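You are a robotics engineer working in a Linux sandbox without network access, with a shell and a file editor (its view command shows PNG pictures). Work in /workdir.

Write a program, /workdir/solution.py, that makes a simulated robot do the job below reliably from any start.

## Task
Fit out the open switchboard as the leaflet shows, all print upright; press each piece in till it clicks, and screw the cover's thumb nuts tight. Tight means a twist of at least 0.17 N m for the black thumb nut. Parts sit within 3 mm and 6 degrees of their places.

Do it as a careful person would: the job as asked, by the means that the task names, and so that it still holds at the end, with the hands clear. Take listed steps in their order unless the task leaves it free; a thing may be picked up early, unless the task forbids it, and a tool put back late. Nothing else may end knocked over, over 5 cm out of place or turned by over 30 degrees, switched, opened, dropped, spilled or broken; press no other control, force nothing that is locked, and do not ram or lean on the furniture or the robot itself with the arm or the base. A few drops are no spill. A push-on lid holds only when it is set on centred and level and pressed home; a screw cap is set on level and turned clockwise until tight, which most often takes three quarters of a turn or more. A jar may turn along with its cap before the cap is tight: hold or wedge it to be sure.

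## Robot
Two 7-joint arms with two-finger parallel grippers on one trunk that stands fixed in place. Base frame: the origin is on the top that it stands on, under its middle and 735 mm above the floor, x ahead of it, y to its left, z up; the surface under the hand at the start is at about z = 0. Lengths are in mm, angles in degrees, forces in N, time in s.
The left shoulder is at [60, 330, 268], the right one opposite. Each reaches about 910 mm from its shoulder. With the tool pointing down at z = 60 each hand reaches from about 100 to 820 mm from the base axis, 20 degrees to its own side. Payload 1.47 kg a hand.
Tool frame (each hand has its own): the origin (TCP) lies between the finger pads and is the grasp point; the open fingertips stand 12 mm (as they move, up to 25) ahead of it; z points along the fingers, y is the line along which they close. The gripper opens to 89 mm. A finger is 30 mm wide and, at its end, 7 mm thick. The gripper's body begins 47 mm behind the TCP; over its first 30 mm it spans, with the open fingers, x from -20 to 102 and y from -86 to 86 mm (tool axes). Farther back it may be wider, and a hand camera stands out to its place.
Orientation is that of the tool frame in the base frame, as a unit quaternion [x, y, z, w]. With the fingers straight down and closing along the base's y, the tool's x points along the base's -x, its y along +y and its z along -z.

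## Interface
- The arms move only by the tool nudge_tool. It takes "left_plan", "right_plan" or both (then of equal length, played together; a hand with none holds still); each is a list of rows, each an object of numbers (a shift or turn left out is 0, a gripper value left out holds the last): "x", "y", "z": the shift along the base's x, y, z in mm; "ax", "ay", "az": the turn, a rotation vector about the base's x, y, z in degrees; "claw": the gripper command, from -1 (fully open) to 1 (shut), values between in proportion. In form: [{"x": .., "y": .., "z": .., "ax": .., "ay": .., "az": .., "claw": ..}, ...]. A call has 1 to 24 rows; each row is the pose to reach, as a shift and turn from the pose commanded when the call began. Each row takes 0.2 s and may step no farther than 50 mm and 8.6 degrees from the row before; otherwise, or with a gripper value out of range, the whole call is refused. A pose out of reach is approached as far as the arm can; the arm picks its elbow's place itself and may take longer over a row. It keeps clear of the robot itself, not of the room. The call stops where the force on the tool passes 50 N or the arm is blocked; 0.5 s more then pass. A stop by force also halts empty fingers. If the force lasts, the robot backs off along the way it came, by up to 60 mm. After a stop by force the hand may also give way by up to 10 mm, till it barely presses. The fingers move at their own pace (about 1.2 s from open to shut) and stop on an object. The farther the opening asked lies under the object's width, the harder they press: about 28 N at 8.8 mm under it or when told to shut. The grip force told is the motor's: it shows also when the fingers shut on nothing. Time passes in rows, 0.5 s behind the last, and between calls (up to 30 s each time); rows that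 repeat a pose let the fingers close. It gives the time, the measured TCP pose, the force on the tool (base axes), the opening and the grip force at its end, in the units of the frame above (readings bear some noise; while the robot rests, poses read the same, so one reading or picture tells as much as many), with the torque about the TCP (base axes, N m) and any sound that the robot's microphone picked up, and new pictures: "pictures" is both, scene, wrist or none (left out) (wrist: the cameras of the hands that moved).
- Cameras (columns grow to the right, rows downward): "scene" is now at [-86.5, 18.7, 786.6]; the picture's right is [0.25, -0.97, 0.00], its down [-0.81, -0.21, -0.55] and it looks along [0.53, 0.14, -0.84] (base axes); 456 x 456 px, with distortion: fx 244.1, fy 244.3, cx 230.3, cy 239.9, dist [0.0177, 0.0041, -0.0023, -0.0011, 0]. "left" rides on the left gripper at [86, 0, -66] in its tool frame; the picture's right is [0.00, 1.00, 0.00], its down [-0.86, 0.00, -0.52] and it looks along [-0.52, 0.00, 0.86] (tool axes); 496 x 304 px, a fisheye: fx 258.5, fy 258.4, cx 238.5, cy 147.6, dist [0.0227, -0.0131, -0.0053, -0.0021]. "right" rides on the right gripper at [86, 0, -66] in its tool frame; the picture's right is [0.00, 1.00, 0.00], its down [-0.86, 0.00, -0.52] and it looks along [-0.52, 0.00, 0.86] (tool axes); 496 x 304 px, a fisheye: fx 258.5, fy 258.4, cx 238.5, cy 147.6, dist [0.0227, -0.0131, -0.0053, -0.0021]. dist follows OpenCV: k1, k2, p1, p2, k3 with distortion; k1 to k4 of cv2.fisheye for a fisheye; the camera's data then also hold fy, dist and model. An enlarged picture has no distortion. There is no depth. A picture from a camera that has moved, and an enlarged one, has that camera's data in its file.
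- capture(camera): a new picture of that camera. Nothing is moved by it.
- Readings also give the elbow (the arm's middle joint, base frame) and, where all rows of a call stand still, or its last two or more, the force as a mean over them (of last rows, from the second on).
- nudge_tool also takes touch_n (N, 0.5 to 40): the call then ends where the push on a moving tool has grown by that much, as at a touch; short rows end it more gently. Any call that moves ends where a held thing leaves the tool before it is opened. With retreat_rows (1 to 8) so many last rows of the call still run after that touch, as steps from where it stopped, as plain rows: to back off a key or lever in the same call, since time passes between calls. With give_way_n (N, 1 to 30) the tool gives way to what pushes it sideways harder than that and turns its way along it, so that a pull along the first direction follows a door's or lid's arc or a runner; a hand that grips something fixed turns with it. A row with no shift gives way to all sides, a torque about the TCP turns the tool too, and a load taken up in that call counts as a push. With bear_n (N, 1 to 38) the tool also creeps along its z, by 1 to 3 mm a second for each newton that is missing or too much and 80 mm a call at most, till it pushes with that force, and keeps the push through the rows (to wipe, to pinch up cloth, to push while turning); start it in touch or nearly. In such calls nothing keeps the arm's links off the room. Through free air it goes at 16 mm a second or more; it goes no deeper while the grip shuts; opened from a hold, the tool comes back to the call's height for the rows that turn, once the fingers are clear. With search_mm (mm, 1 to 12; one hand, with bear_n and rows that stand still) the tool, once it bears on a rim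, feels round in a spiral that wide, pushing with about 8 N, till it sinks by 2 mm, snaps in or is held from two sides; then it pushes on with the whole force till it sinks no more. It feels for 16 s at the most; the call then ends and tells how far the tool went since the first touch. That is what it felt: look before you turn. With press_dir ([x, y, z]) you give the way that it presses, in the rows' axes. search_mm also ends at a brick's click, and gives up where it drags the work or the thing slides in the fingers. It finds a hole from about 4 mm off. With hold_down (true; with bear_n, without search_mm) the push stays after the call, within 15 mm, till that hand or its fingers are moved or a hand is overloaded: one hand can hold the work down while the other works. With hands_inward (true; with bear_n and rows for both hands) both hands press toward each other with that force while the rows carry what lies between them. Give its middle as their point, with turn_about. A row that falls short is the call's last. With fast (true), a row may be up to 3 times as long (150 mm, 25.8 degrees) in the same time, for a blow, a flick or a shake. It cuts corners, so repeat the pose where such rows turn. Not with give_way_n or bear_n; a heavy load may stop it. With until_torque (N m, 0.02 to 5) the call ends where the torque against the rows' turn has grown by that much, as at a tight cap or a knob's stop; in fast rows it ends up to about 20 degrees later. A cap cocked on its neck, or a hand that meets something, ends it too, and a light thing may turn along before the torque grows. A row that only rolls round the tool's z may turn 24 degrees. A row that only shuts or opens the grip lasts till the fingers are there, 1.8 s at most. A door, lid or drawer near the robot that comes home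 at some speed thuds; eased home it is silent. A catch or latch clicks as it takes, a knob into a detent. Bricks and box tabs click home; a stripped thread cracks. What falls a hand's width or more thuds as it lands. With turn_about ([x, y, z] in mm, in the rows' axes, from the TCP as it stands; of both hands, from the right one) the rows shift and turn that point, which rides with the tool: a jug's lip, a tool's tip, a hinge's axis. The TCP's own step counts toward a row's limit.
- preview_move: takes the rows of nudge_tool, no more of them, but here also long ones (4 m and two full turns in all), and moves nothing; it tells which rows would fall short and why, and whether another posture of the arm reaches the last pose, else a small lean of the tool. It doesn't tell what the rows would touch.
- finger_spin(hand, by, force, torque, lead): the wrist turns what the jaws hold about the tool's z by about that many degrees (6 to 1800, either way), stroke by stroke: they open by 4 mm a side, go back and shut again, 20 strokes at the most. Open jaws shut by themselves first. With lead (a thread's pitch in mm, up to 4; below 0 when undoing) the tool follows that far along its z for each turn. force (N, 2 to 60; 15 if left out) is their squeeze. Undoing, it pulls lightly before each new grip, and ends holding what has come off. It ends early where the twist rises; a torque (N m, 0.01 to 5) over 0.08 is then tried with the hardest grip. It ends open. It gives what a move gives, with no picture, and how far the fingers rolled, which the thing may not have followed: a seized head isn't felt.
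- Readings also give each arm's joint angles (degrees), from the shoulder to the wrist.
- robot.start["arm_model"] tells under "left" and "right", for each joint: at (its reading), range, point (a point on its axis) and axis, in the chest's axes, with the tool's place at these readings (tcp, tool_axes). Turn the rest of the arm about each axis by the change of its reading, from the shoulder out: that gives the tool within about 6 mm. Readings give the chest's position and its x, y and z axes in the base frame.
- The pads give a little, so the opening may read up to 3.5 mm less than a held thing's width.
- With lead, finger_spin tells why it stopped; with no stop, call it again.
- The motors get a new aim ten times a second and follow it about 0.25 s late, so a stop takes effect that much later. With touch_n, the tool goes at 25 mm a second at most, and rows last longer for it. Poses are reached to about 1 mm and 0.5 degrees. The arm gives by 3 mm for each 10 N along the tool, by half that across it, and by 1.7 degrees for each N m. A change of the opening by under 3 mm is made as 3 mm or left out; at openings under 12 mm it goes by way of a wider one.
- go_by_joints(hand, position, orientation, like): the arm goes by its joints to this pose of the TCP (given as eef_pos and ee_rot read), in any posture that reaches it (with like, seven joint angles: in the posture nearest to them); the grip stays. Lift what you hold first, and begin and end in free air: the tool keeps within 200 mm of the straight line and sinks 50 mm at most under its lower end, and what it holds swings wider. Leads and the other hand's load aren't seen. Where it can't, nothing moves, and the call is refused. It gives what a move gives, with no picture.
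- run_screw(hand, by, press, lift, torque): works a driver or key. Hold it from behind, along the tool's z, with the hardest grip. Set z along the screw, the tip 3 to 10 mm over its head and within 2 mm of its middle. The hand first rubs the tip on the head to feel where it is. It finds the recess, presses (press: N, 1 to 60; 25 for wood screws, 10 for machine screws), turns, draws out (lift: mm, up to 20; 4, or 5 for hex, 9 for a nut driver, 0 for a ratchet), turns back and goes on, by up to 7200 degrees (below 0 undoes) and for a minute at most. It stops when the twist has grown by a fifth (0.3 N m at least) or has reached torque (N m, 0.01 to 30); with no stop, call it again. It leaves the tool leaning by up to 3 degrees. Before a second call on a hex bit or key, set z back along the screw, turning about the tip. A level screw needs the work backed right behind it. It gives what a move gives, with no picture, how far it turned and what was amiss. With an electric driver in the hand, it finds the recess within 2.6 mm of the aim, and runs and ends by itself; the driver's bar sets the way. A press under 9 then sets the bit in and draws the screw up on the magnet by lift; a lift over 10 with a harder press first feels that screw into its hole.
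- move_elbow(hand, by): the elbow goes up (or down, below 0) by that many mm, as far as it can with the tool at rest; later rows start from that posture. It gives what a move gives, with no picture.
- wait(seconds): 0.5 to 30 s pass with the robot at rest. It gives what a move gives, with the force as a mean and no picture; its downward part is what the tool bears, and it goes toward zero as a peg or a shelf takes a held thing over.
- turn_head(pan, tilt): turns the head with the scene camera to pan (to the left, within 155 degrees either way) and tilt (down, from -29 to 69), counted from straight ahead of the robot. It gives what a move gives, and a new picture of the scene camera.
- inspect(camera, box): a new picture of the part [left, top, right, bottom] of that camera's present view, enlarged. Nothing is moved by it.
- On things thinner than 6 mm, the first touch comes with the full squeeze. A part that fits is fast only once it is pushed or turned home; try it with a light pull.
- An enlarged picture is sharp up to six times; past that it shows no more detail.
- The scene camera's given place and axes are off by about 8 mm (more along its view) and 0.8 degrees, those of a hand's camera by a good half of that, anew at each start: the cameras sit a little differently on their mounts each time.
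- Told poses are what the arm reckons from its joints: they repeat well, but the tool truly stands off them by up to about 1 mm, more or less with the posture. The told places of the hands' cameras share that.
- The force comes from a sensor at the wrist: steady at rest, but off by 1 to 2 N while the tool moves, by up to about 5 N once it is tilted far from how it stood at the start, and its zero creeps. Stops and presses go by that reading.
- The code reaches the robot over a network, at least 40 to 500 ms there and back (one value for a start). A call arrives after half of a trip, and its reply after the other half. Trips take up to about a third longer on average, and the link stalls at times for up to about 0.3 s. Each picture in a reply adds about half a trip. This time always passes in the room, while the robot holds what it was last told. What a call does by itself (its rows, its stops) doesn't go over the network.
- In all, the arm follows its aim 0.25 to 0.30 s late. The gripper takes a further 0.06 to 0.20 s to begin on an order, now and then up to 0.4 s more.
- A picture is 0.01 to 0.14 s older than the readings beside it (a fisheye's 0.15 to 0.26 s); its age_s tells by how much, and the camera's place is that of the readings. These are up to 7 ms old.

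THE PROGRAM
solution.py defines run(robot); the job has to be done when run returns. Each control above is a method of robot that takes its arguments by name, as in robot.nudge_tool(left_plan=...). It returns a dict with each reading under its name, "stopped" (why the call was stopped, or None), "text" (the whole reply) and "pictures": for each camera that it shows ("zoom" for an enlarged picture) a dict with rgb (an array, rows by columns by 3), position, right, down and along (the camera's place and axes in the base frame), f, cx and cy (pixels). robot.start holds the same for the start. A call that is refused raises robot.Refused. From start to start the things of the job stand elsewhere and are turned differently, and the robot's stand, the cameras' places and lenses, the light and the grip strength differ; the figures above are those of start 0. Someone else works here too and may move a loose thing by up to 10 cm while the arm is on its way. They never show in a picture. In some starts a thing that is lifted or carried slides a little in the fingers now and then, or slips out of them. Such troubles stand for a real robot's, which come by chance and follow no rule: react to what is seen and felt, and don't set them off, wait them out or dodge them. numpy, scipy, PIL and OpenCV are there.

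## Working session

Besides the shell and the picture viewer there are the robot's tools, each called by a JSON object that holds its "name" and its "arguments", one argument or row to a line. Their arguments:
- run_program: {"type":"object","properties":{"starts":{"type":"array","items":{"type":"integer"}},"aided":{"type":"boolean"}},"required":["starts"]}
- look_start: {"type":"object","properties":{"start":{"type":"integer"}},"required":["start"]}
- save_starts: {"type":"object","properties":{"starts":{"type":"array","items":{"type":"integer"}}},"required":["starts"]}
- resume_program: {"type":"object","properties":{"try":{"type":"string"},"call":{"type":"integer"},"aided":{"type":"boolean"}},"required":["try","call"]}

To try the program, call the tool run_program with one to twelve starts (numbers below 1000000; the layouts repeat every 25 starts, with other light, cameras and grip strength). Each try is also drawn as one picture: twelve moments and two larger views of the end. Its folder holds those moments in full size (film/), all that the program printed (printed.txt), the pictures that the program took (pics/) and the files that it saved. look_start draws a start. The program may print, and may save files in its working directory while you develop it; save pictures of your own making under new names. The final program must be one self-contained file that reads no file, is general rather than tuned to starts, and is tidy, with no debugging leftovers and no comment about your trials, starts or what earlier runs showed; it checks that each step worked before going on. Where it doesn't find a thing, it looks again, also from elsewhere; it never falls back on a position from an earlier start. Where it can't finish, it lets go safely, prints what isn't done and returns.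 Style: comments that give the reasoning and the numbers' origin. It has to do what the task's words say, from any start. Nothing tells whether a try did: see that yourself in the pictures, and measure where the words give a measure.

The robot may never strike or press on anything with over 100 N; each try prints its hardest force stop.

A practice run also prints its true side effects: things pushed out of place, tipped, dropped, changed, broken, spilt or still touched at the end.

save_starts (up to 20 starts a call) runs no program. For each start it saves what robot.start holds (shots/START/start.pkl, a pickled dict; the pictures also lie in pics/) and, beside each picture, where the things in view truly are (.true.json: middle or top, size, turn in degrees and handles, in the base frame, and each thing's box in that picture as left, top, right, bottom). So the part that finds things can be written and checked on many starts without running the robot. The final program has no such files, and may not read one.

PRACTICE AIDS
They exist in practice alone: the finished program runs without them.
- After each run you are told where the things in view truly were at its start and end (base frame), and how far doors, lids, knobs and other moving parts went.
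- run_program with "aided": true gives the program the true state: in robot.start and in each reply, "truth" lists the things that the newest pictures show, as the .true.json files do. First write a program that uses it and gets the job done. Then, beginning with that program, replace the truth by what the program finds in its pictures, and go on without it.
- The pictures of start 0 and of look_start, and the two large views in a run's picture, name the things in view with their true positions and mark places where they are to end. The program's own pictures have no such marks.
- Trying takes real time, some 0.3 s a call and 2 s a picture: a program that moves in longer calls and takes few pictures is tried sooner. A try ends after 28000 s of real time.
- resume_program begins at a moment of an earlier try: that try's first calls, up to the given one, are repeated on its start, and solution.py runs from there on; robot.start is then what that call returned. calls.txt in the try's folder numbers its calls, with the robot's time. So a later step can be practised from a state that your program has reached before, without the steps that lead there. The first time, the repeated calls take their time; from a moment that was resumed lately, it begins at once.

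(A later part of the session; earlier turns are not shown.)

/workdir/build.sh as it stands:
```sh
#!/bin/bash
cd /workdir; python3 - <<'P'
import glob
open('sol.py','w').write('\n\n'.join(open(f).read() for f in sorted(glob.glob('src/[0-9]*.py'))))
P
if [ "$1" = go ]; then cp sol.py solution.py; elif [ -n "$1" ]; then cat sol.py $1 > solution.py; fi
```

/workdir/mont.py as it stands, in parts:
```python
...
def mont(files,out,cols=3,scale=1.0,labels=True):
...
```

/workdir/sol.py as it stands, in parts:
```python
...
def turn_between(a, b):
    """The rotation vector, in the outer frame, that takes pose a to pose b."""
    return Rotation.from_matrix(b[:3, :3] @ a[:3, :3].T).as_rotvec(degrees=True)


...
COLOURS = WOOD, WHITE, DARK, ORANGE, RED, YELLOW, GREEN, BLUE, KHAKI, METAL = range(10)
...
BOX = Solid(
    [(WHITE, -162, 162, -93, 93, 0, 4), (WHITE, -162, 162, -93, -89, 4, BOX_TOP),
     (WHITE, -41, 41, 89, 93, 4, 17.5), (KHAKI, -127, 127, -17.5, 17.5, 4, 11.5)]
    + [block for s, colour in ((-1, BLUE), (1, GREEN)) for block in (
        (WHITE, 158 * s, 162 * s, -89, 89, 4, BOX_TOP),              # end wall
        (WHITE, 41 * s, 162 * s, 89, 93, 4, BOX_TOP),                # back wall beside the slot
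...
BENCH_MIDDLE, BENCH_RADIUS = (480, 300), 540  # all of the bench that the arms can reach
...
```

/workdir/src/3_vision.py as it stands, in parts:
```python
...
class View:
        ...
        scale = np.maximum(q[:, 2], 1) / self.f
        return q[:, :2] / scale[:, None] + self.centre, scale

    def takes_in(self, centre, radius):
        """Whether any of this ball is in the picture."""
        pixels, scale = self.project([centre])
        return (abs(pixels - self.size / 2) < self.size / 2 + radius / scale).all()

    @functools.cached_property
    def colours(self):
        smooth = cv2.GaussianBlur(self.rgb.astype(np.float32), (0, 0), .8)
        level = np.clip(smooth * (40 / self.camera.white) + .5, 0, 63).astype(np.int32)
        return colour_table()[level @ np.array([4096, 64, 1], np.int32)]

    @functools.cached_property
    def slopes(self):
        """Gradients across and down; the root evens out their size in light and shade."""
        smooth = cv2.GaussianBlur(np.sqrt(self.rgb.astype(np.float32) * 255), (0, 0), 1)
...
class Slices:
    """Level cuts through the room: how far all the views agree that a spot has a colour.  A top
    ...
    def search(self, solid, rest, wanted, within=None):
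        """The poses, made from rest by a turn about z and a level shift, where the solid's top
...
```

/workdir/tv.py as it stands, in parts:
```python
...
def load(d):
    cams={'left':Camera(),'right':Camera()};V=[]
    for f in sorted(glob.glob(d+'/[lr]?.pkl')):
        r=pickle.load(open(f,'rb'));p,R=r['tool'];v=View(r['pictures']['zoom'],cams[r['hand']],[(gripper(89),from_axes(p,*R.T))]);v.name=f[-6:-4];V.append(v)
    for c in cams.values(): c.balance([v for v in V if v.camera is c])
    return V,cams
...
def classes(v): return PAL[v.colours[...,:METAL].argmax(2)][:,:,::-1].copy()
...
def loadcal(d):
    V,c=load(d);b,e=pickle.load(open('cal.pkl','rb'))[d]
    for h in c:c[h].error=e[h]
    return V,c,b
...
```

```bash
cd /workdir && cat src/3_vision.py src/4_finding.py
```

```text
# ---------------------------------------------------------------------------------------------
# Pictures: colours, edges, and fitting a shape to them.
# ---------------------------------------------------------------------------------------------
# Each colour as a few shades: mean and spread of (log brightness, log red/green, log blue/green)
# against the picture's white.  Several shades cover shadow and the glare on top faces.
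SHADES = [
    (WOOD, -.35, .22, -.33, .3, .07, .09),
    (WHITE, -.1, 0, 0, .2, .035, .045), (WHITE, -.5, .05, -.08, .2, .04, .06),
    (DARK, -1.2, 0, 0, .3, .08, .08),
    (ORANGE, -.25, .65, -.5, .3, .2, .25), (ORANGE, -.05, .3, -.1, .15, .1, .07),
    (RED, -.4, .9, 0, .3, .3, .1),
    (YELLOW, -.15, .17, -.7, .25, .07, .2),
    (GREEN, -.6, -.5, -.4, .35, .25, .2),
    (BLUE, -.5, -.35, .3, .35, .2, .15),
    (KHAKI, -.2, .02, -.2, .2, .03, .06),
]


@functools.cache
def colour_table():
    """For 64 levels each of red, green and blue (white is 40): the chance of each colour."""
    rgb = np.log((np.indices((64, 64, 64)).reshape(3, -1).T + 1.5) / 41.5)
    look = np.c_[rgb.mean(1), rgb[:, 0] - rgb[:, 1], rgb[:, 2] - rgb[:, 1]]
    table = np.zeros((len(look), len(COLOURS)), np.float32)
    for colour, *shade in SHADES:
        off = (((look - shade[:3]) / shade[3:]) ** 2).sum(1)
        table[:, colour] += (1 + off / 8) ** -5.5 / np.prod(shade[3:]) ** .5  # Student's t
    table /= table.sum(1, keepdims=True)
    table[:, METAL] = .5  # it mirrors whatever is near, so it speaks neither for nor against
    return (table * 255).astype(np.uint8)


class Camera:
    """A hand camera: how it truly sits against its told place, and its colour cast."""

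    def __init__(self):
        self.error, self.white = np.eye(4), None

    def balance(self, views):
        """The white pieces are the bluest things on the wooden top."""
        pixels = np.vstack([view.rgb[::4, ::4].reshape(-1, 3) for view in views]).astype(float)
        low, high = np.percentile(pixels[:, 2], (90, 98))
        self.white = pixels[(pixels[:, 2] >= low) & (pixels[:, 2] <= high)].mean(0)


class View:
    """An enlarged picture (these have no distortion) and the hands that may stand in it."""

    def __init__(self, picture, camera, hands):
        self.rgb, self.camera, self.hands = picture["rgb"], camera, hands
        u, _, vt = np.linalg.svd(np.column_stack([picture[k] for k in ("right", "down", "along")]))
        self.told = from_axes(picture["position"], *(u @ vt).T)
        self.f, self.centre = picture["f"], np.array([picture["cx"], picture["cy"]])
        self.size = np.array(self.rgb.shape[1::-1])

    @property
    def pose(self):
        return self.told @ self.camera.error

    def project(self, points):
        """Pixels of base-frame points, and the millimetres that a pixel spans there."""
        q = put(inv(self.pose), points)
        scale = np.maximum(q[:, 2], 1) / self.f
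        return q[:, :2] / scale[:, None] + self.centre, scale

    def takes_in(self, centre, radius):
        """Whether any of this ball is in the picture."""
        pixels, scale = self.project([centre])
        return (abs(pixels - self.size / 2) < self.size / 2 + radius / scale).all()

    def colours(self):
        smooth = cv2.GaussianBlur(self.rgb.astype(np.float32), (0, 0), .8)
        level = np.clip(smooth * (40 / self.camera.white) + .5, 0, 63).astype(np.int32)
        return colour_table()[level @ np.array([4096, 64, 1], np.int32)]

    def slopes(self):
        """Gradients across and down; the root evens out their size in light and shade."""
        smooth = cv2.GaussianBlur(np.sqrt(self.rgb.astype(np.float32) * 255), (0, 0), 1)
        return [cv2.Sobel(smooth, -1, *d, scale=1 / 8) for d in ((1, 0), (0, 1))]

    def sees(self, points, things):
        """Which base-frame points are in the picture and behind no hand and none of things."""
        pixels, _ = self.project(points)
        seen = ((pixels > 3) & (pixels < self.size - 4)).all(1)
        eye = self.pose[:3, 3]
        for solid, pose in things + self.hands:
            rays, to = unit(points - eye), put(pose, solid.centre) - eye
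            near = seen & (to @ to - (rays @ to) ** 2 < solid.radius ** 2)
            if near.any():
                back = inv(pose)
                seen[near] = ~solid.hides(put(back, points[near]), put(back, eye))
        return seen


def edge_clues(view, solid, pose, others, reach):
    """For each edge point in sight: how the picture's edge moves with a shift and a turn of the
    solid about its centre, and where within reach (mm) the picture has edges, and how clear."""
    local, n, m, ridge = solid.edges
    eye = view.pose[:3, 3]
    sight = unit(put(inv(pose), eye) - local)
    points, along = put(pose, local), np.cross(n, m)
    # An edge seen nearly end on has no direction in the picture.
    use = (~ridge | (np.maximum((sight * n).sum(1), (sight * m).sum(1)) > 0)) \
        & (abs((sight * along).sum(1)) < .97)
    use[use] = view.sees(points[use], [(solid, pose)] + others)
    if use.sum() < 8:
        return None
    points, along = points[use], along[use] @ pose[:3, :3].T
    across = unit(np.cross(along, points - eye))
    pixels, scale = view.project(points)
    step = view.project(points + across)[0] - pixels
    tangent = unit(view.project(points + along)[0] - pixels)
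    offsets = np.linspace(-reach, reach, int(np.clip(2.5 * reach / scale.mean(), 9, 41)))
    where = (pixels[:, None] + offsets[:, None] * step[:, None]).astype(np.float32)
    gx, gy = (cv2.remap(g, where, None, cv2.INTER_CUBIC) for g in view.slopes)
    tx, ty = tangent.T[:, :, None, None].astype(np.float32)
    strength = norm(gy * tx - gx * ty, axis=2) - norm(gx * tx + gy * ty, axis=2)
    a, b, c = strength[:, :-2], strength[:, 1:-1], strength[:, 2:]
    found = offsets[1:-1] + (offsets[1] - offsets[0]) * (a - c) / np.minimum(a - 2 * b + c, -1e-6) / 2
    clarity = np.where((b > a) & (b >= c), np.clip((b - 1) / 8, 0, 1), 0)  # grain stays under 1
    best = np.argsort(-clarity, 1)[:, :5]
    lever = np.radians(np.cross(points - put(pose, solid.centre), across))
    return (np.c_[across, lever], np.take_along_axis(np.clip(found, -reach, reach), best, 1),
            np.take_along_axis(clarity, best, 1), scale)


def fit(views, solid, pose, others=(), loose=(5, 5, 5, 5, 5, 5), axes=np.eye(4), reaches=(5, 2.5, 1.5)):
    """The pose near the given one at which the solid's edges lie on the pictures' edges, and
    the share of its edges that then do.  loose is how far it is expected to be off, as a shift
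    along and a turn about the given axes."""
    centre = put(pose, solid.centre)
    views = [view for view in views if view.takes_in(centre, solid.radius)]
    # The arm's told pose is off by some 0.1 degrees with its posture, so each of several views
    # may see the solid shifted by that much.  These shifts follow the pose's six unknowns.
    drifts = [.002 * norm(view.pose[:3, 3] - centre) if len(views) > 1 else .01 for view in views]
    prior = np.diag(np.r_[loose, np.repeat(drifts, 3)] ** -2.)
    basis = np.kron(np.eye(2), axes[:3, :3])
    prior[:6, :6] = basis @ prior[:6, :6] @ basis.T
    total, share = np.zeros(len(prior)), 0.
    for reach in reaches:
        clues = []
        for k, view in enumerate(views):
            own = slice(6 + 3 * k, 9 + 3 * k)
            clue = edge_clues(view, solid, frame(total[own]) @ pose, list(others), reach)
            if clue:
                moves = np.zeros((len(clue[0]), len(total)))
                moves[:, :6], moves[:, own] = clue[0], clue[0][:, :3]
                clues.append((moves, *clue[1:]))
        if not clues:
            return pose, 0.
        moves, found, clarity, scale = map(np.concatenate, zip(*clues))
        change = np.zeros(len(total))
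        # Every edge in reach pulls, weighted by how near it is, and that nearness is asked for
        # more and more strictly; so a wrong first match doesn't stick.
        for spread in np.geomspace(reach / 2, reach / 5, 8):
            spread = np.maximum(spread, .7 * scale)[:, None]
            match = clarity * np.exp(-((found - (moves @ change)[:, None]) / spread) ** 2 / 2)
            weight = match / (match.sum(1, keepdims=True) + .1) / spread ** 2
            weight *= .2  # neighbouring points share their errors: five count as one
            change = np.linalg.solve(moves.T @ (moves * weight.sum(1)[:, None]) + prior,
                                     moves.T @ (weight * found).sum(1) - prior @ total)
        total += change
        pose = frame(change[:3]) @ turned(pose, put(pose, solid.centre), change[3:6])
        miss = (found - (moves @ change)[:, None]) / np.maximum(.5, .8 * scale)[:, None]
        share = (np.minimum(3 * clarity, 1) * np.exp(-miss ** 2 / 2)).max(1).mean()
    return pose, share


def colour_votes(views, solid, pose, others=()):
    """For each colour: the area in sight (mm2, summed over the views) that should have it, and
    how much of that does."""
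    local, normals, paint, area = solid.faces
    points = put(pose, local)
    due, met = np.zeros((2, len(COLOURS)))
    for view in views:
        facing = (unit(put(inv(pose), view.pose[:3, 3]) - local) * normals).sum(1)
        use = facing > .1
        use[use] = view.sees(points[use], [(solid, pose)] + list(others))
        column, row = np.rint(view.project(points[use])[0]).astype(int).T
        shown = area[use] * facing[use]
        due += np.bincount(paint[use], shown, len(COLOURS))
        met += np.bincount(paint[use], shown * view.colours[row, column, paint[use]] / 255, len(COLOURS))
    return due, met


class Slices:
    """Level cuts through the room: how far all the views agree that a spot has a colour.  A top
    face shows sharply in the cut at its own height and is blurred in all others."""
    CELL = 2.0

    def __init__(self, views, middle, radius):
        self.views, self.cuts = views, {}
        self.corner = np.array(middle[:2]) - radius
        self.count = int(2 * radius / self.CELL)
        self.masks = []
        for view in views:
            mask = np.full(view.size[::-1], 255, np.uint8)
            rows, columns = np.indices(view.size[::-1] // 8) * 8 + 4
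            rays = np.c_[(np.c_[columns.ravel(), rows.ravel()] - view.centre) / view.f,
                         np.ones(rows.size)]
            blocked = ~view.sees(put(view.pose, rays * 150), []).reshape(rows.shape)
            blocked = cv2.dilate(blocked.astype(np.uint8), np.ones((3, 3)))
            mask[cv2.resize(blocked, tuple(view.size), interpolation=cv2.INTER_NEAREST) > 0] = 0
            self.masks.append(mask)

    def cut(self, height, colour):
        key = 3 * round(height / 3), colour
        if key not in self.cuts:
            shape = self.count, self.count
            total, number, least = np.zeros(shape, np.float32), np.zeros(shape, np.float32), np.full(shape, 255, np.uint8)
            for view, mask in zip(self.views, self.masks):
                plane = np.array([[self.CELL, 0, self.corner[0]], [0, self.CELL, self.corner[1]],
                                  [0, 0, key[0]], [0, 0, 1]])
                lens = np.array([[view.f, 0, view.centre[0]], [0, view.f, view.centre[1]], [0, 0, 1]])
                chance, seen = cv2.split(cv2.warpPerspective(
                    cv2.merge([view.colours[..., colour], mask]), lens @ inv(view.pose)[:3] @ plane,
                    shape, flags=cv2.INTER_LINEAR | cv2.WARP_INVERSE_MAP))
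                seen = seen == 255
                total += chance * seen
                number += seen
                least = np.where(seen, np.minimum(least, chance), least)
            self.cuts[key] = np.where(number > 0, (total / np.maximum(number, 1) + least) / 510, 0)
        return self.cuts[key]

    def search(self, solid, rest, wanted, within=None):
        """The poses, made from rest by a turn about z and a level shift, where the solid's top
        faces have their colours and a rim around them has not; the best first."""
        spots, paint, weight = top_pattern(solid, rest)
        cuts = [self.cut(z, colour) for z, colour in zip(spots[:, 2], paint)]
        anchor = spots[0] * [1, 1, 0]
        start = cuts[0] > .35
        if within is not None:
            start &= within
        stride = 1 if start.sum() < 4000 else 2 if solid.radius < 100 else 3
        cells = np.argwhere(start[::stride, ::stride]) * stride @ [self.count, 1]
        yaws = np.radians(np.arange(0, 360, min(6, 200 / solid.radius)))
        dx, dy = (spots - anchor).T[:2, :, None] / self.CELL
        shifts = (np.rint(dx * np.sin(yaws) + dy * np.cos(yaws)) * self.count
                  + np.rint(dx * np.cos(yaws) - dy * np.sin(yaws))).astype(np.int32)
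        cell, yaw = (a.ravel().astype(np.int32) for a in np.meshgrid(cells, np.arange(len(yaws))))
        score = np.zeros(len(cell), np.float32)
        for k, cut in enumerate(cuts):
            score += weight[k] * cut.take(cell + shifts[k][yaw], mode="clip")
            if k in (8, 16, 32) and len(score) > 4000:  # drop the hopeless early
                keep = np.argpartition(-score, len(score) // 6)[:max(4000, len(score) // 6)]
                cell, yaw, score = cell[keep], yaw[keep], score[keep]
        poses, taken = [], []
        for k in np.argsort(-score)[:1500]:
            if score[k] < .25 or len(poses) == wanted:
                break
            at = self.corner + self.CELL * np.array(divmod(cell[k], self.count)[::-1])
            facing = np.exp(1j * yaws[yaw[k]])
            middle = complex(*at) - facing * complex(*anchor[:2])
            if all(abs(middle - m) > 8 or abs(facing - f) > .5 for m, f in taken):
                taken.append((middle, facing))
                poses.append((score[k], frame([middle.real, middle.imag, 0], Z * np.degrees(yaws[yaw[k]])) @ rest))
        return poses


def top_pattern(solid, rest):
    """Spots on the faces that show from above (weights add to 1) and spots 4 mm outside of them
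    (weights add to -1), with their colours."""
    local, normals, paint, area = solid.faces
    back = inv(rest)
    eye = put(back, [0, 0, 1e5])
    up = (normals @ rest[2, :3] > .8) & ~solid.hides(local, eye) & (paint != METAL)
    spots, paint, area = put(rest, local[up]), paint[up], area[up]
    rim = np.vstack([spots + 4 * np.array([np.cos(a), np.sin(a), 0]) for a in np.arange(4) * np.pi / 2])
    outside = (solid.distance(put(back, rim - Z)) > 2) & ~solid.hides(put(back, rim), eye)
    rim, rim_paint = rim[outside], np.tile(paint, 4)[outside]
    # A small patch of colour says more than its area.
    shares = np.bincount(paint, area, len(COLOURS)) ** .4
    dice, count = np.random.default_rng(0), 40 if solid.radius < 100 else 100
    inner, outer = (dice.choice(len(p), count, p=p / p.sum()) for p in (
        shares[c] / np.bincount(c)[c] for c in (paint, rim_paint)))
    # The first spot anchors the search: it is the one deepest inside the top faces.
    inner = np.roll(inner, -int(np.argmax(norm(spots[inner, None] - rim[::3], axis=2).min(1))))
    return (np.stack([spots[inner], rim[outer]], 1).reshape(-1, 3),
            np.c_[paint[inner], rim_paint[outer]].ravel(), np.tile([1, -1], count) / count)
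# ---------------------------------------------------------------------------------------------
# Finding the switchboard, and the cameras' errors with it.
# ---------------------------------------------------------------------------------------------
BENCH_MIDDLE, BENCH_RADIUS = (480, 300), 540  # all of the bench that the arms can reach
ON_TOP = 5, 5, .01, .01, .01, 5  # how loose the pose of a thing is that stands flat


def calibrate(views, box):
    """Corrects the cameras' places and the box's rough pose, or returns None.  The box stands
    flat and its size is known, so views from all round leave one way for each camera to sit."""
    cameras = list({id(view.camera): view.camera for view in views}.values())
    for camera in cameras:
        camera.error = np.eye(4)
    spots = BOX.edges[0][::25]
    for first in (True, False):
        sightings = []
        for view in views:
            pixels = view.project(put(box, spots))[0]
            inside = ((pixels > 0) & (pixels < view.size)).all(1)
            if inside.mean() < .5:
                continue
            # An uncorrected camera may be 12 mm off, so the first round tries starts all round.
            steps, reaches = ((-8, 0, 8), (7, 5, 4, 3, 2, 1.5)) if first else ((0,), (2.5, 1.5))
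            pose, share = max((fit([view], BOX, frame((x, y, 0)) @ box, loose=(8, 8, 8, .7, .7, 2),
                                   reaches=reaches) for x in steps for y in steps), key=lambda f: f[1])
            if share > .5:
                sightings.append((view, spots[inside], view.project(put(pose, spots[inside]))[0]))
        if {id(view.camera) for view, _, _ in sightings} != set(map(id, cameras)):
            return None

        def misses(x):
            for camera, error in zip(cameras, x[3:].reshape(-1, 6)):
                camera.error = frame(error[:3], error[3:])
            pose = frame([*x[:2], 0], Z * x[2])
            return np.concatenate(
                [(view.project(put(pose, local))[0] - pixels).ravel() for view, local, pixels in sightings]
                + [x[3:] / np.tile([5, 5, 5, .5, .5, .5], len(cameras))])  # the errors' stated size

        guess = np.r_[box[:2, 3], turn_between(np.eye(4), box)[2], np.zeros(6 * len(cameras))]
        best = least_squares(misses, guess, loss="soft_l1").x
        spread = misses(best)
        box = frame([*best[:2], 0], Z * best[2])
    return box if np.median(abs(spread)) < 1 else None


# ---------------------------------------------------------------------------------------------
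# Finding the loose pieces.
# ---------------------------------------------------------------------------------------------
# Kinds with the same body, which only a lever's colour tells apart.
LOOKALIKES = ({"main switch", "leakage switch"}, {"green breaker", "blue breaker", "yellow breaker"})


def resting(kind, rare):
    """Poses in which the piece can rest on the top; the rare ones follow a fall."""
    thin_in_y = kind.endswith(("bar", "plate"))
    if kind in ("cover", "nut"):
        ups = [Z] + [X] * (rare and kind == "nut")
    elif kind.endswith(("switch", "breaker", "base")):
        ups = [Z, X, -X] + [Y, -Y] * rare + [-Z] * (rare and kind == "surge base")
    else:
        ups = [Z, Y if thin_in_y else X] + [X if thin_in_y else Y] * rare
    for up in ups:
        pose = frame(turn=X * 180 if up[2] < 0 else np.cross(up, Z) * 90)
        yield frame(-Z * put(pose, SHAPES[kind].skin)[:, 2].min()) @ pose


def twin(kind):
    """The half turn after which the piece fills nearly the same room."""
    axis = Y if kind in ("cartridge", "blank", "nut") else Z
    return turned(np.eye(4), SHAPES[kind].centre, axis * 180)


def tell_twins(views, kind, pose, others):
    """Of the kinds and half turns that share this outline: the one whose colours fit best, and
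    its lead over the next (mm2 of matching colour)."""
    kinds = next((group for group in LOOKALIKES if kind in group), {kind})
    options = []
    for other, turn in itertools.product(sorted(kinds), (np.eye(4), twin(kind))):
        due, met = colour_votes(views, SHAPES[other], pose @ turn, others)
        options.append(((met - due / 2).sum(), other, pose @ turn))
    options.sort(key=lambda option: -option[0])
    return *options[0][1:], options[0][0] - options[1][0]


def colour_share(views, solid, pose, others):
    due, met = (votes[:METAL].sum() for votes in colour_votes(views, solid, pose, others))
    return met / (due + 1), due


def overlap(a, pose_a, b, pose_b):
    """Whether two solids reach into one another by more than a fit may be off."""
    if norm(put(pose_a, a.centre) - put(pose_b, b.centre)) > a.radius + b.radius:
        return False
    return max((first.distance(put(inv(here) @ there, second.skin[::5] - 3 * unit(second.skin[::5] - second.centre))) < 0).mean()
               for first, here, second, there in ((a, pose_a, b, pose_b), (b, pose_b, a, pose_a))) > .1


def find(views, wanted, known, middle=BENCH_MIDDLE, radius=BENCH_RADIUS, rare=False, heights=(0,)):
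    """Looks for the wanted kinds (one entry a piece) among known (solid, pose) things.  Gives
    (kind, pose) for those that it finds."""
    slices, found = Slices(views, middle, radius), []
    for kind in dict.fromkeys(wanted):
        solid = SHAPES[kind]
        rough = sorted((hit for height in heights for rest in resting(kind, rare)
                        for hit in slices.search(solid, frame(Z * height) @ rest, 8)),
                       key=lambda hit: -hit[0])
        for score, pose in rough[:6 + 3 * wanted.count(kind)]:
            if any(overlap(solid, pose, *thing) for thing in known):
                continue
            pose, edges = fit(views, solid, pose, known, ON_TOP, reaches=(4, 2.5, 1.5))
            colours, area = colour_share(views, solid, pose, known)
            found.append((edges + colours, kind, pose, score, edges, colours, area))
    found.sort(key=lambda hit: -hit[0])
    return found
```

```bash
cd /workdir && cat tv.py kin.py survey.py base.py lay.py mont.py pk.py; cat t4.py
```

```text
"""offline helpers"""
import pickle,glob,time,sys,cv2,numpy as np,mont
from sol import *
np.set_printoptions(precision=2,suppress=True,linewidth=200)
def load(d):
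    cams={'left':Camera(),'right':Camera()};V=[]
    for f in sorted(glob.glob(d+'/[lr]?.pkl')):
        r=pickle.load(open(f,'rb'));p,R=r['tool'];v=View(r['pictures']['zoom'],cams[r['hand']],[(gripper(89),from_axes(p,*R.T))]);v.name=f[-6:-4];V.append(v)
    for c in cams.values(): c.balance([v for v in V if v.camera is c])
    return V,cams
PAL=np.array([(150,110,70),(255,255,255),(0,0,0),(255,130,0),(255,0,0),(255,255,0),(0,200,0),(0,80,255),(170,190,120),(255,0,255)],np.uint8)
def classes(v): return PAL[v.colours[...,:METAL].argmax(2)][:,:,::-1].copy()
def draw(v,things,k=2,col=(255,0,255)):
    im=cv2.resize(v.rgb[:,:,::-1],None,fx=k,fy=k,interpolation=cv2.INTER_CUBIC)
    for s,T in things:
        P=put(T,s.edges[0]);P=P[v.sees(P,list(things))]
        for q in v.project(P)[0]: cv2.circle(im,(int((q[0]+.5)*k*16-8),int((q[1]+.5)*k*16-8)),12,col,-1,cv2.LINE_AA,4)
    return im
from lay import truth
NAMES={'grey front cover':'cover','cable entry plate':'entry plate','red main switch':'main switch','black leakage switch':'leakage switch','surge protector base':'surge base','orange surge cartridge':'cartridge','green circuit breaker':'green breaker','blue circuit breaker':'blue breaker','yellow circuit breaker':'yellow breaker','blue neutral bar':'blue bar','green earth bar':'green bar','black thumb nut':'nut'}
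WANT=['blue bar','green bar','entry plate','main switch','leakage switch','surge base']+['cartridge']*2+['green breaker','blue breaker','yellow breaker']*2+['cover']+['nut','blank']*2
def loadcal(d):
    V,c=load(d);b,e=pickle.load(open('cal.pkl','rb'))[d]
    for h in c:c[h].error=e[h]
    return V,c,b
def isTrue(s,kind,pose):
    c=put(pose,SHAPES[kind].centre)
    return any(NAMES[t['name']]==kind and norm(c-t['centre'])<5 for t in truth(s%25))
import pickle,numpy as np
from scipy.spatial.transform import Rotation as Rot
from base import *
class Arm:
    def __init__(s,start,h):
        m=start['arm_model'][h];s.at=np.array(m['at']);s.pt=np.array(m['point'])+start['chest position'];s.ax=np.array(m['axis']);s.ax/=np.linalg.norm(s.ax,axis=1)[:,None]
        s.tcp=np.array(m['tcp'])+start['chest position'];s.R=np.array(m['tool_axes']).T;s.rng=np.array(m['range'])
    def fk(s,q):
        R=np.eye(3);t=np.zeros(3);P=[];A=[]
        Rs=Rot.from_rotvec(s.ax*(q-s.at)[:,None],degrees=True).as_matrix()
        for p,a,r in zip(s.pt,s.ax,Rs):
            P.append(R@p+t);A.append(R@a);t=t+R@(p-r@p);R=R@r
        return R@s.tcp+t,R@s.R,np.array(P),np.array(A)
    def ik(s,q,p,R,w=np.ones(7),n=4):
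        q=np.array(q,float)
        for _ in range(n):
            t,Rt,P,A=s.fk(q);J=np.r_[np.cross(A,t-P).T/1000,A.T]*w
            e=np.r_[(p-t)/1000,Rot.from_matrix(R@Rt.T).as_rotvec()]
            q+=w*np.degrees(J.T@np.linalg.solve(J@J.T+1e-6*np.eye(6),e))
        return q
if __name__=='__main__':
    st=pickle.load(open('shots/7/start.pkl','rb'));L=pickle.load(open('runs/009_start7/log.pkl','rb'));a=Arm(st,'left')
    np.set_printoptions(precision=1,suppress=True,linewidth=200)
    print(a.fk(np.zeros(7)));print(Arm(st,'right').fk(np.zeros(7))[2:])
    for l0,l1 in zip(L[2:-1],L[3:]):
        q=np.array(l0[3]);p0=np.array(l0[1]);R0=Rot.from_quat(l0[2]);p1=np.array(l1[1]);R1=Rot.from_quat(l1[2]);rv=(R1*R0.inv()).as_rotvec()
        for f in np.linspace(0,1,20): q=a.ik(q,p0+f*(p1-p0),(Rot.from_rotvec(rv*f)*R0).as_matrix())
        print(q,np.array(l1[3]),'fk err',np.linalg.norm(a.fk(np.array(l1[3]))[0]-p1).round(1),'elbow',a.fk(np.array(l1[3]))[2][3])
    for s in range(0,25,3):
        st=pickle.load(open(f'shots/{s}/start.pkl','rb'));print(s,st['pictures']['scene']['position'],st['left_joint angles'],st['right_joint angles'])
import numpy as np, pickle, cv2
from scipy.spatial.transform import Rotation as Rot
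DOWN=np.array([[-1,0,0],[0,1,0],[0,0,-1.]])
def Rz(a): return Rot.from_euler('z',a,degrees=True).as_matrix()
def Ry(a): return Rot.from_euler('y',a,degrees=True).as_matrix()
def Rx(a): return Rot.from_euler('x',a,degrees=True).as_matrix()
def down(yaw,tilt=0): return Rz(yaw)@Ry(-tilt)@DOWN
def quat(R): return Rot.from_matrix(R).as_quat().tolist()
class B:
    def __init__(s,robot):
        s.r=robot; s.last=robot.start; s.n=0
    def pose(s,h):
        return np.array(s.last[h+'_eef_pos']),Rot.from_quat(s.last[h+'_ee_rot']).as_matrix()
    def call(s,name,**k):
        r=getattr(s.r,name)(**k)
        if 'left_eef_pos' in r: s.last=r
        return r
    def joints(s,h,p,R,**k):
        try:
            r=s.call('go_by_joints',hand=h,position=list(map(float,p)),orientation=quat(R),**k)
            pass
        except s.r.Refused as e: print('refused',e)
    def move(s,h,p,R=None,claw=None,step=45,**k):
        p0,R0=s.pose(h)
        if R is None:R=R0
        d=np.array(p,float)-p0; rv=Rot.from_matrix(R@R0.T).as_rotvec(degrees=True)
        n=max(1,int(np.ceil(max(np.linalg.norm(d)/step,np.linalg.norm(rv)/8))))
        rows=[]
        for i in range(1,n+1):
            a=d*i/n;b=rv*i/n
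            row=dict(x=a[0],y=a[1],z=a[2],ax=b[0],ay=b[1],az=b[2])
            if claw is not None: row['claw']=claw
            rows.append({q:float(w) for q,w in row.items()})
        r=s.call('nudge_tool',**{h+'_plan':rows},**k)
        pass
        return r
    def save(s,name,r):
        pickle.dump(r,open(name+'.pkl','wb'))
        for c,p in r['pictures'].items():
            cv2.imwrite(f'{name}_{c}.png',p['rgb'][:,:,::-1])
CAMP=np.array([86.,0,-66])
def fish(p,P):
    q=(np.atleast_2d(P)-p['position'])@np.array([p['right'],p['down'],p['along']]).T
    r=np.hypot(q[:,0],q[:,1])+1e-9; t=np.arctan2(r,q[:,2]); k=p['dist']
    td=t*(1+k[0]*t**2+k[1]*t**4+k[2]*t**6+k[3]*t**8)
    return np.c_[q[:,0]/r*td*p['f']+p['cx'],q[:,1]/r*td*p['fy']+p['cy']]
def uv(u,v,z=0): return np.array([(u-v)*.70711,(u+v)*.70711,z])
class C(B):
    def __init__(s,robot):
        B.__init__(s,robot); s.cam={}
        for h in('left','right'):
            p=robot.start['pictures'][h]; t,R=s.pose(h)
            s.cam[h]=(R.T@(p['position']-t),R.T@np.array([p['right'],p['down'],p['along']]).T,p)
    def now(s,h):
        t,R=s.pose(h); c,A,p=s.cam[h]; A=R@A
        return dict(p,position=t+R@c,right=A[:,0],down=A[:,1],along=A[:,2])
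    def aim(s,target,dist,yaw,lean,up=8):
        # camera `dist` from target, sight line leaning `lean` from vertical; target `up` deg above picture centre
        R=down(yaw,lean-31+up); d=Rz(yaw)@np.array([np.sin(np.radians(lean)),0,-np.cos(np.radians(lean))])
        return np.array(target)-d*dist-R@CAMP,R
    def zoom(s,h,P,size,name):
        c=s.now(h); x,y=fish(c,P)[0]; w=size/np.linalg.norm(P-c['position'])*c['f']/2
        box=[int(max(0,x-w)),int(max(0,y-w)),int(min(496,x+w)),int(min(304,y+w))]
        try: r=s.r.inspect(camera=h,box=box)
        except s.r.Refused as e: print(name,box,e); return
        r['tool']=s.pose(h); r['hand']=h; r['q']=s.last[h+'_joint angles']; s.save(name,r)
import time
def view_pose(cam,target,yaw,up=8):
    d=np.array(target,float)-cam;d/=np.linalg.norm(d);ax=np.cross([0,0,-1],d);s=np.linalg.norm(ax)
    R=Rot.from_rotvec(ax/(s+1e-9)*np.arcsin(s)).as_matrix()@down(yaw,up-31)
    return cam-R@CAMP,R
def both(b,**goals):
    D={};n=1
    for h,(p,R) in goals.items():
        p0,R0=b.pose(h);D[h]=np.r_[p-p0,Rot.from_matrix(R@R0.T).as_rotvec(degrees=True)]
        n=max(n,int(np.ceil(max(np.linalg.norm(D[h][:3])/48,np.linalg.norm(D[h][3:])/8.3))))
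    r=b.call('nudge_tool',**{h+'_plan':[dict(zip(('x','y','z','ax','ay','az'),map(float,d*i/n))) for i in range(1,n+1)] for h,d in D.items()})
    for h,(p,R) in goals.items():
        if r['stopped'] or np.linalg.norm(np.array(r[h+'_eef_pos'])-p)>5: print('short',h,r['stopped'],r[h+'_eef_pos'],p.round())
        b.log.append((h,r[h+'_eef_pos'],r[h+'_ee_rot'],r[h+'_joint angles']))
def shot(b,h,name):
    r=b.r.inspect(camera=h,box=[128,0,348,220]); r['tool']=b.pose(h); r['hand']=h; pickle.dump(r,open(name+'.pkl','wb'))
def V(c,t,yaw): return view_pose(uv(*c),uv(*t),yaw)
def run(robot):
    b=C(robot); b.log=[]; t0=time.time()
    seq=[dict(left=V((830,-50,420),(930,-110),-45),right=V((370,-160,400),(620,-100),30)),
         dict(left=V((830,-80,440),(640,-100),-110),right=V((450,-250,430),(620,-100),-30)),
         dict(left=V((760,-230,450),(760,-230),-190),right=V((180,-290,440),(200,-220),0)),
         dict(left=V((620,-100,450),(620,-100),135),right=V((190,-130,440),(230,-10),0)),
         dict(left=V((560,-260,450),(560,-230),135),right=(np.array([260,-380,330.]),down(0))),
         dict(left=V((370,-270,450),(350,-220),135)),
         dict(left=V((400,-110,450),(380,-30),135)),
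         dict(left=V((640,30,440),(620,-120),-200))]
    for k,g in enumerate(seq):
        both(b,**g)
        for h in g:
            if not(h=='right' and k==4): shot(b,h,f'{h[0]}{k}')
    pickle.dump(b.log,open('log.pkl','wb'))
    print(time.strftime('%H:%M:%S',time.gmtime(t0)),round(time.time()-t0))
import numpy as np, pickle, cv2
from scipy.spatial.transform import Rotation as Rot
DOWN=np.array([[-1,0,0],[0,1,0],[0,0,-1.]])
def Rz(a): return Rot.from_euler('z',a,degrees=True).as_matrix()
def Ry(a): return Rot.from_euler('y',a,degrees=True).as_matrix()
def Rx(a): return Rot.from_euler('x',a,degrees=True).as_matrix()
def down(yaw,tilt=0): return Rz(yaw)@Ry(-tilt)@DOWN
def quat(R): return Rot.from_matrix(R).as_quat().tolist()
class B:
    def __init__(s,robot):
        s.r=robot; s.last=robot.start; s.n=0
    def pose(s,h):
        return np.array(s.last[h+'_eef_pos']),Rot.from_quat(s.last[h+'_ee_rot']).as_matrix()
    def call(s,name,**k):
        r=getattr(s.r,name)(**k)
        if 'left_eef_pos' in r: s.last=r
        return r
    def joints(s,h,p,R,**k):
        try:
            r=s.call('go_by_joints',hand=h,position=list(map(float,p)),orientation=quat(R),**k)
            pass
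        except s.r.Refused as e: print('refused',e)
    def move(s,h,p,R=None,claw=None,step=45,**k):
        p0,R0=s.pose(h)
        if R is None:R=R0
        d=np.array(p,float)-p0; rv=Rot.from_matrix(R@R0.T).as_rotvec(degrees=True)
        n=max(1,int(np.ceil(max(np.linalg.norm(d)/step,np.linalg.norm(rv)/8))))
        rows=[]
        for i in range(1,n+1):
            a=d*i/n;b=rv*i/n
            row=dict(x=a[0],y=a[1],z=a[2],ax=b[0],ay=b[1],az=b[2])
            if claw is not None: row['claw']=claw
            rows.append({q:float(w) for q,w in row.items()})
        r=s.call('nudge_tool',**{h+'_plan':rows},**k)
        pass
        return r
    def save(s,name,r):
        pickle.dump(r,open(name+'.pkl','wb'))
        for c,p in r['pictures'].items():
            cv2.imwrite(f'{name}_{c}.png',p['rgb'][:,:,::-1])
CAMP=np.array([86.,0,-66])
def fish(p,P):
    q=(np.atleast_2d(P)-p['position'])@np.array([p['right'],p['down'],p['along']]).T
    r=np.hypot(q[:,0],q[:,1])+1e-9; t=np.arctan2(r,q[:,2]); k=p['dist']
    td=t*(1+k[0]*t**2+k[1]*t**4+k[2]*t**6+k[3]*t**8)
    return np.c_[q[:,0]/r*td*p['f']+p['cx'],q[:,1]/r*td*p['fy']+p['cy']]
def uv(u,v,z=0): return np.array([(u-v)*.70711,(u+v)*.70711,z])
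class C(B):
    def __init__(s,robot):
        B.__init__(s,robot); s.cam={}
        for h in('left','right'):
            p=robot.start['pictures'][h]; t,R=s.pose(h)
            s.cam[h]=(R.T@(p['position']-t),R.T@np.array([p['right'],p['down'],p['along']]).T,p)
    def now(s,h):
        t,R=s.pose(h); c,A,p=s.cam[h]; A=R@A
        return dict(p,position=t+R@c,right=A[:,0],down=A[:,1],along=A[:,2])
    def aim(s,target,dist,yaw,lean,up=8):
        # camera `dist` from target, sight line leaning `lean` from vertical; target `up` deg above picture centre
        R=down(yaw,lean-31+up); d=Rz(yaw)@np.array([np.sin(np.radians(lean)),0,-np.cos(np.radians(lean))])
        return np.array(target)-d*dist-R@CAMP,R
    def zoom(s,h,P,size,name):
        c=s.now(h); x,y=fish(c,P)[0]; w=size/np.linalg.norm(P-c['position'])*c['f']/2
        box=[int(max(0,x-w)),int(max(0,y-w)),int(min(496,x+w)),int(min(304,y+w))]
        try: r=s.r.inspect(camera=h,box=box)
        except s.r.Refused as e: print(name,box,e); return
        r['tool']=s.pose(h); r['hand']=h; r['q']=s.last[h+'_joint angles']; s.save(name,r)
import json,cv2,numpy as np,collections
def truth(s):
    T={}
    for c in ('scene','left','right'):
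        for t in json.load(open(f'shots/{s}/pics/000_{c}.true.json'))['things']:
            T[(t['name'],tuple(t['centre']))]=t
    return list(T.values())
if __name__=='__main__':
    D=collections.defaultdict(list)
    for s in range(25):
        T=truth(s)
        print(s,len(T),''.join(t['name'][0] for t in T if 'breaker' in t['name']),end=' | ')
        for t in T: D[t['name']].append((s,t))
    print()
    for n,L in D.items():
        c=np.array([t['centre'] for s,t in L])
        u=(c[:,0]+c[:,1])*.7071;v=(c[:,1]-c[:,0])*.7071
        print(n,len(L),'u',u.min().round(),u.max().round(),'v',v.min().round(),v.max().round())
        print('    poses',dict(collections.Counter((t['tilt'],tuple(t['foot_top_z'])) for s,t in L)))
        print('    odd',[(s,t['tilt'],t['foot_top_z']) for s,t in L if t['tilt'] not in (0,90) or t['foot_top_z'][0]>1])
        print('    yaw',sorted(int(t['yaw']) for s,t in L))
import sys,cv2,numpy as np
def mont(files,out,cols=3,scale=1.0,labels=True):
    ims=[cv2.imread(f) if isinstance(f,str) else f for f in files]
    ims=[cv2.resize(i,None,fx=scale,fy=scale,interpolation=cv2.INTER_CUBIC if scale>1 else cv2.INTER_AREA) for i in ims]
    h=max(i.shape[0] for i in ims);w=max(i.shape[1] for i in ims)
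    rows=(len(ims)+cols-1)//cols
    M=np.zeros((rows*h,cols*w,3),np.uint8)
    for k,i in enumerate(ims):
        r,c=divmod(k,cols)
        M[r*h:r*h+i.shape[0],c*w:c*w+i.shape[1]]=i
        if labels and isinstance(files[k],str):
            cv2.putText(M,'/'.join(files[k].split('/')[-3::2])[-30:],(c*w+3,r*h+12),0,0.4,(0,255,255),1)
    cv2.imwrite(out,M)
if __name__=='__main__':
    mont(sys.argv[4:],sys.argv[1],int(sys.argv[2]),float(sys.argv[3]))
import sys,pickle,mont
ims=[pickle.load(open(f,'rb'))['pictures']['zoom']['rgb'][:,:,::-1].copy() for f in sys.argv[4:]]
mont.mont(ims,sys.argv[1],int(sys.argv[2]),float(sys.argv[3]))
from tv import *
D,POS=pickle.load(open('lab.pkl','rb'));l=np.log(D[:,:3]+.03)-np.log(1.03);F=np.c_[l.mean(1),l[:,0]-l[:,1],l[:,2]-l[:,1]]
for k,n in enumerate('WOOD WHITE DARK ORANGE RED YELLOW GREEN BLUE KHAKI'.split()):
    m=(D[:,3]==k)&((D[:,7]!=0)|(k!=WHITE)|(np.arange(len(D))%5==0));f=F[m];sat=norm(f[:,1:],axis=1);key=sat*(k not in(DARK,))-f[:,0]*(.25 if k not in (WHITE,) else .5);o=np.argsort(key);f=f[o];N=len(f)
    K=[f[int(a*N):int(b*N)] for a,b in((.005,.03),(.15,.25),(.6,.7),(.87,.92),(.97,.99))]
    print(n,[tuple(np.median(x,0).round(2).tolist()) for x in K],'\n    sd',[tuple((1.48*np.median(abs(x-np.median(x,0)),0)).round(2).tolist()) for x in K[1:4]])
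    up=m&(D[:,8]>.9);print('    up L',np.percentile(F[up,0],[2,20,50,80,98]),'side',np.percentile(F[m&~up,0],[2,20,50,80,98]) if k not in(0,) else '')
```

```bash
cd /workdir && python3 - <<'P'
s=open('src/3_vision.py').read()
a=s.index('# Each colour as a few shades');b=s.index('class Camera:')
new='''# Each colour from glare through full light to deep shade, as measured on the pieces: (log
# brightness, log red/green, log blue/green) against the picture's white.
SHADES = {
    WOOD: [(-.21, .1, -.11), (-.33, .15, -.19), (-.53, .2, -.26), (-.98, .22, -.3), (-1.4, .23, -.3)],
    WHITE: [(.11, -.01, .01), (.01, 0, 0), (-.23, .02, -.03), (-.4, .06, -.08), (-.63, .09, -.11)],
    DARK: [(-.55, .01, -.01), (-.8, .03, -.03), (-1.26, .07, -.07), (-1.9, .06, -.05)],
    ORANGE: [(-.11, .26, -.09), (-.26, .39, -.2), (-.37, .47, -.31), (-.83, .55, -.51), (-1.2, .68, -.87)],
    RED: [(-.13, .27, -.01), (-.35, .43, -.05), (-.51, .65, -.1), (-.94, .74, -.22), (-1.2, .82, -.25)],
    YELLOW: [(-.06, .08, -.16), (-.15, .14, -.28), (-.25, .18, -.4), (-.36, .2, -.53), (-.75, .26, -.82)],
    GREEN: [(-.18, -.12, -.09), (-.46, -.26, -.23), (-.61, -.4, -.32), (-.73, -.48, -.38), (-1.3, -.42, -.43)],
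    BLUE: [(-.24, -.04, .07), (-.4, -.15, .19), (-.5, -.25, .27), (-.83, -.35, .33), (-1.4, -.22, .2)],
    KHAKI: [(.01, .01, -.07), (-.14, .03, -.11), (-.28, .04, -.16), (-.57, .07, -.25)],
}
LOOK_LOW, LOOK_STEP, LOOK_COUNT = np.array([[-2.2, -.8, -1.2], [.08, .015, .015], [32, 128, 128]], np.float32)


@functools.cache
def colour_table():
    """The chance of each colour (0 to 255) for a grid of looks."""
    looks = np.indices(LOOK_COUNT.astype(int), np.float32).reshape(3, -1).T * LOOK_STEP + LOOK_LOW
    table = np.zeros((len(looks), len(COLOURS)), np.float32)
    for colour, knots in SHADES.items():
        shades = np.vstack([np.linspace(a, b, 4) for a, b in zip(knots, knots[1:])]).astype(np.float32)
        for shade in shades:
            # The hue scatters more in the shade, where grain tells, and in strong colours.
            scatter = .018 + .025 * max(-shade[0], 0) + .06 * norm(shade[1:])
            off = (((looks - shade) / np.float32([.15, scatter, scatter])) ** 2).sum(1)
            table[:, colour] = np.maximum(table[:, colour], (1 + off / 8) ** -5.5 / scatter)  # Student's t
    table[:, [WOOD, WHITE]] *= 3  # most of any picture
    table /= table.sum(1, keepdims=True)
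    table[:, METAL] = .5  # it mirrors whatever is near, so it speaks neither for nor against
    return (table * 255).astype(np.uint8).reshape(*LOOK_COUNT.astype(int), -1)


'''
s=s[:a]+new+s[b:]
a=s.index('        smooth = cv2.GaussianBlur(self.rgb.astype(np.float32), (0, 0), .8)');b=s.index('    @functools.cached_property\n    def slopes')
s=s[:a]+'''        smooth = cv2.GaussianBlur(self.rgb.astype(np.float32), (0, 0), 1)
        looks = np.log((smooth / np.float32(self.camera.white) + .03) / 1.03) \\
            @ np.float32([[1 / 3, 1, 0], [1 / 3, -1, -1], [1 / 3, 0, 1]])
        cells = np.clip(np.rint((looks - LOOK_LOW) / LOOK_STEP), 0, LOOK_COUNT - 1).astype(int)
        return colour_table()[cells[..., 0], cells[..., 1], cells[..., 2]]

'''+s[b:]
open('src/3_vision.py','w').write(s)
P
./build.sh; cat > t5.py <<'P'
from tv import *
t=time.time();colour_table();print(time.time()-t)
ims=[]
for s,k in ((0,3),(4,5),(7,3),(10,1)):
    V,c,b=loadcal(f'runs/012_start{s}')
    t=time.time();V[k].colours;print(time.time()-t)
    ims+=[V[k].rgb[:,:,::-1].copy(),classes(V[k])]
mont.mont(ims,'v/a.png',4,.9)
P
python3 t5.py
```

```text
0.717888355255127
0.011069536209106445
0.009431838989257812
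0.009588479995727539
0.009454965591430664
```

View /workdir/v/a.png

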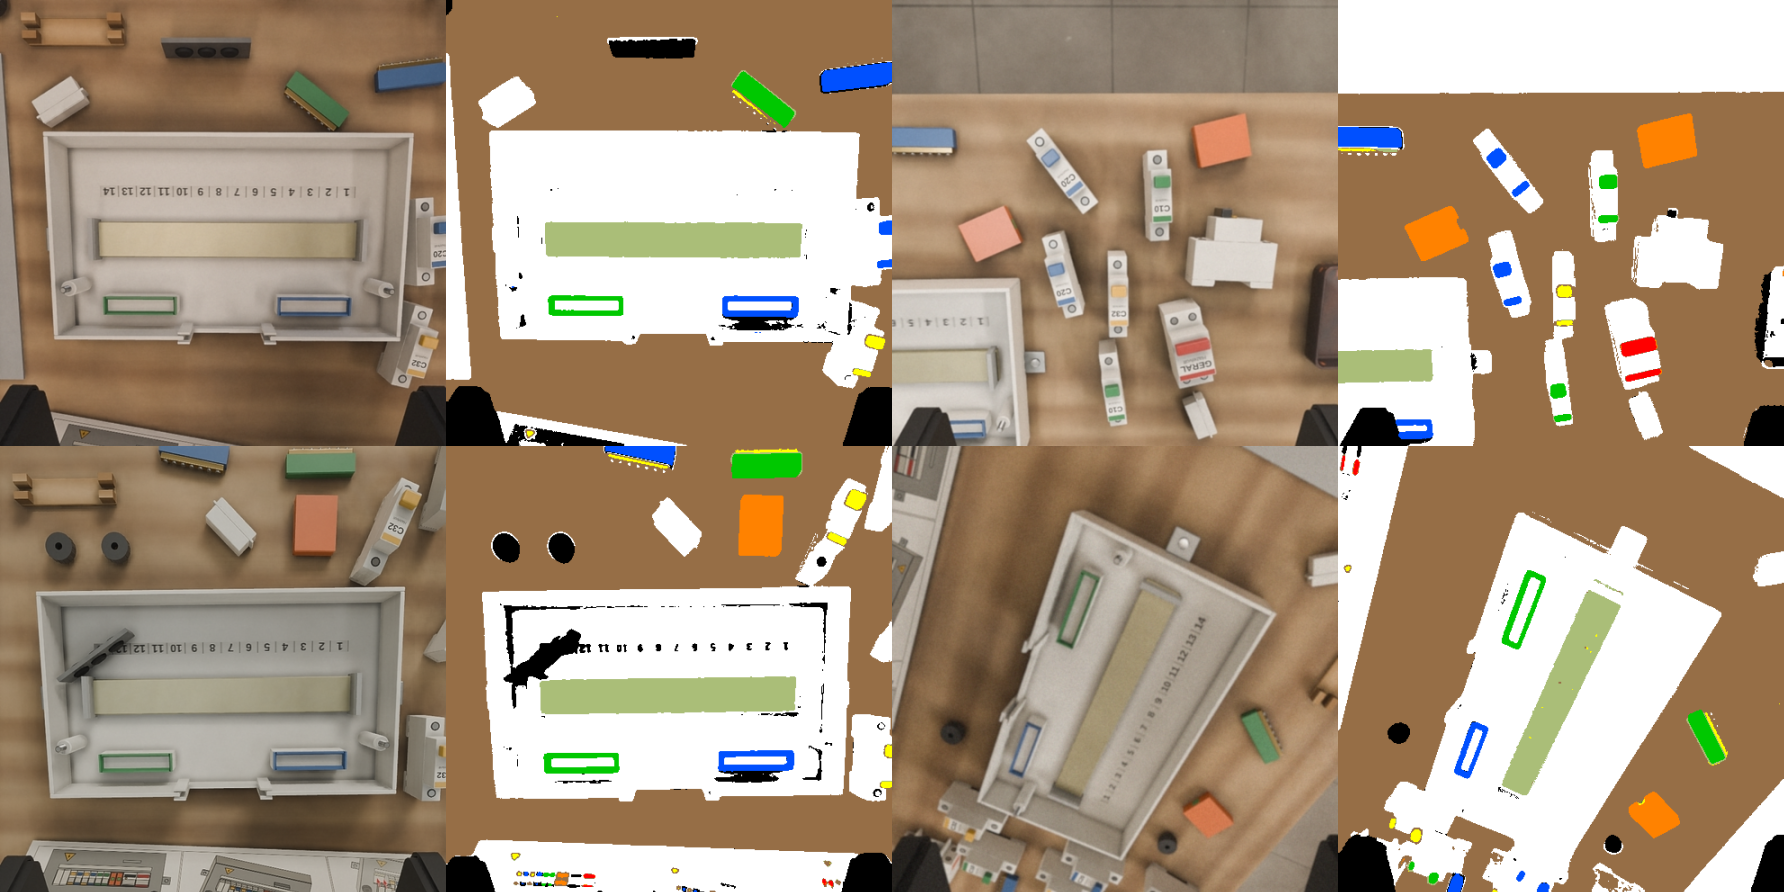

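```bash
cd /workdir && cat > t5.py <<'P'
from tv import *
for d in sorted(glob.glob('runs/012_start*'))+['runs/011_start19']:
    V,c=load(d);t=time.time()
    S=Slices([v for v in V if v.name[0]=='l'],BENCH_MIDDLE,BENCH_RADIUS)
    H=S.search(BOX,np.eye(4),3)
    print(d,round(time.time()-t,1),[(round(float(s),2),p[:2,3].round(),round(turn_between(np.eye(4),p)[2])) for s,p in H])
P
python3 t5.py
```

```text
runs/012_start0 1.0 [(0.38, array([550., 423.]), 51), (0.36, array([556., 429.]), 51), (0.36, array([544., 417.]), 51)]
runs/012_start1 0.4 [(0.39, array([550., 423.]), 51), (0.37, array([460., 333.]), 38), (0.37, array([467., 340.]), 37)]
runs/012_start10 0.4 [(0.39, array([465., 339.]), 39), (0.37, array([471., 345.]), 39), (0.36, array([449., 328.]), 37)]
runs/012_start11 0.4 [(0.34, array([456., 335.]), 36), (0.33, array([463., 342.]), 35), (0.32, array([465., 333.]), 39)]
runs/012_start2 0.4 [(0.37, array([466., 345.]), 38), (0.36, array([459., 339.]), 39), (0.36, array([453., 333.]), 39)]
runs/012_start3 0.4 [(0.36, array([453., 327.]), 39), (0.36, array([473., 346.]), 37), (0.34, array([456., 335.]), 36)]
runs/012_start4 0.4 [(0.3, array([850., 712.]), -70), (0.29, array([762., 582.]), -48), (0.29, array([844., 718.]), -70)]
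runs/012_start5 0.4 [(0.34, array([466., 345.]), 38), (0.33, array([552., 437.]), 54), (0.32, array([451., 325.]), 41)]
runs/012_start6 0.4 [(0.31, array([453., 339.]), 39), (0.3, array([456., 347.]), 36), (0.29, array([441., 327.]), 39)]
runs/012_start7 0.4 [(0.35, array([911., 579.]), -119), (0.35, array([908., 593.]), -113), (0.34, array([820., 512.]), -46)]
runs/012_start8 0.4 [(0.33, array([913., 629.]), -78), (0.33, array([913., 639.]), -79), (0.32, array([920., 633.]), -83)]
runs/012_start9 0.4 [(0.36, array([550., 429.]), 51), (0.34, array([552., 437.]), 54), (0.34, array([724., 613.]), -53)]
runs/011_start19 0.4 [(0.32, array([678., 654.]), -48), (0.32, array([684., 648.]), -48), (0.32, array([670., 656.]), -46)]
```

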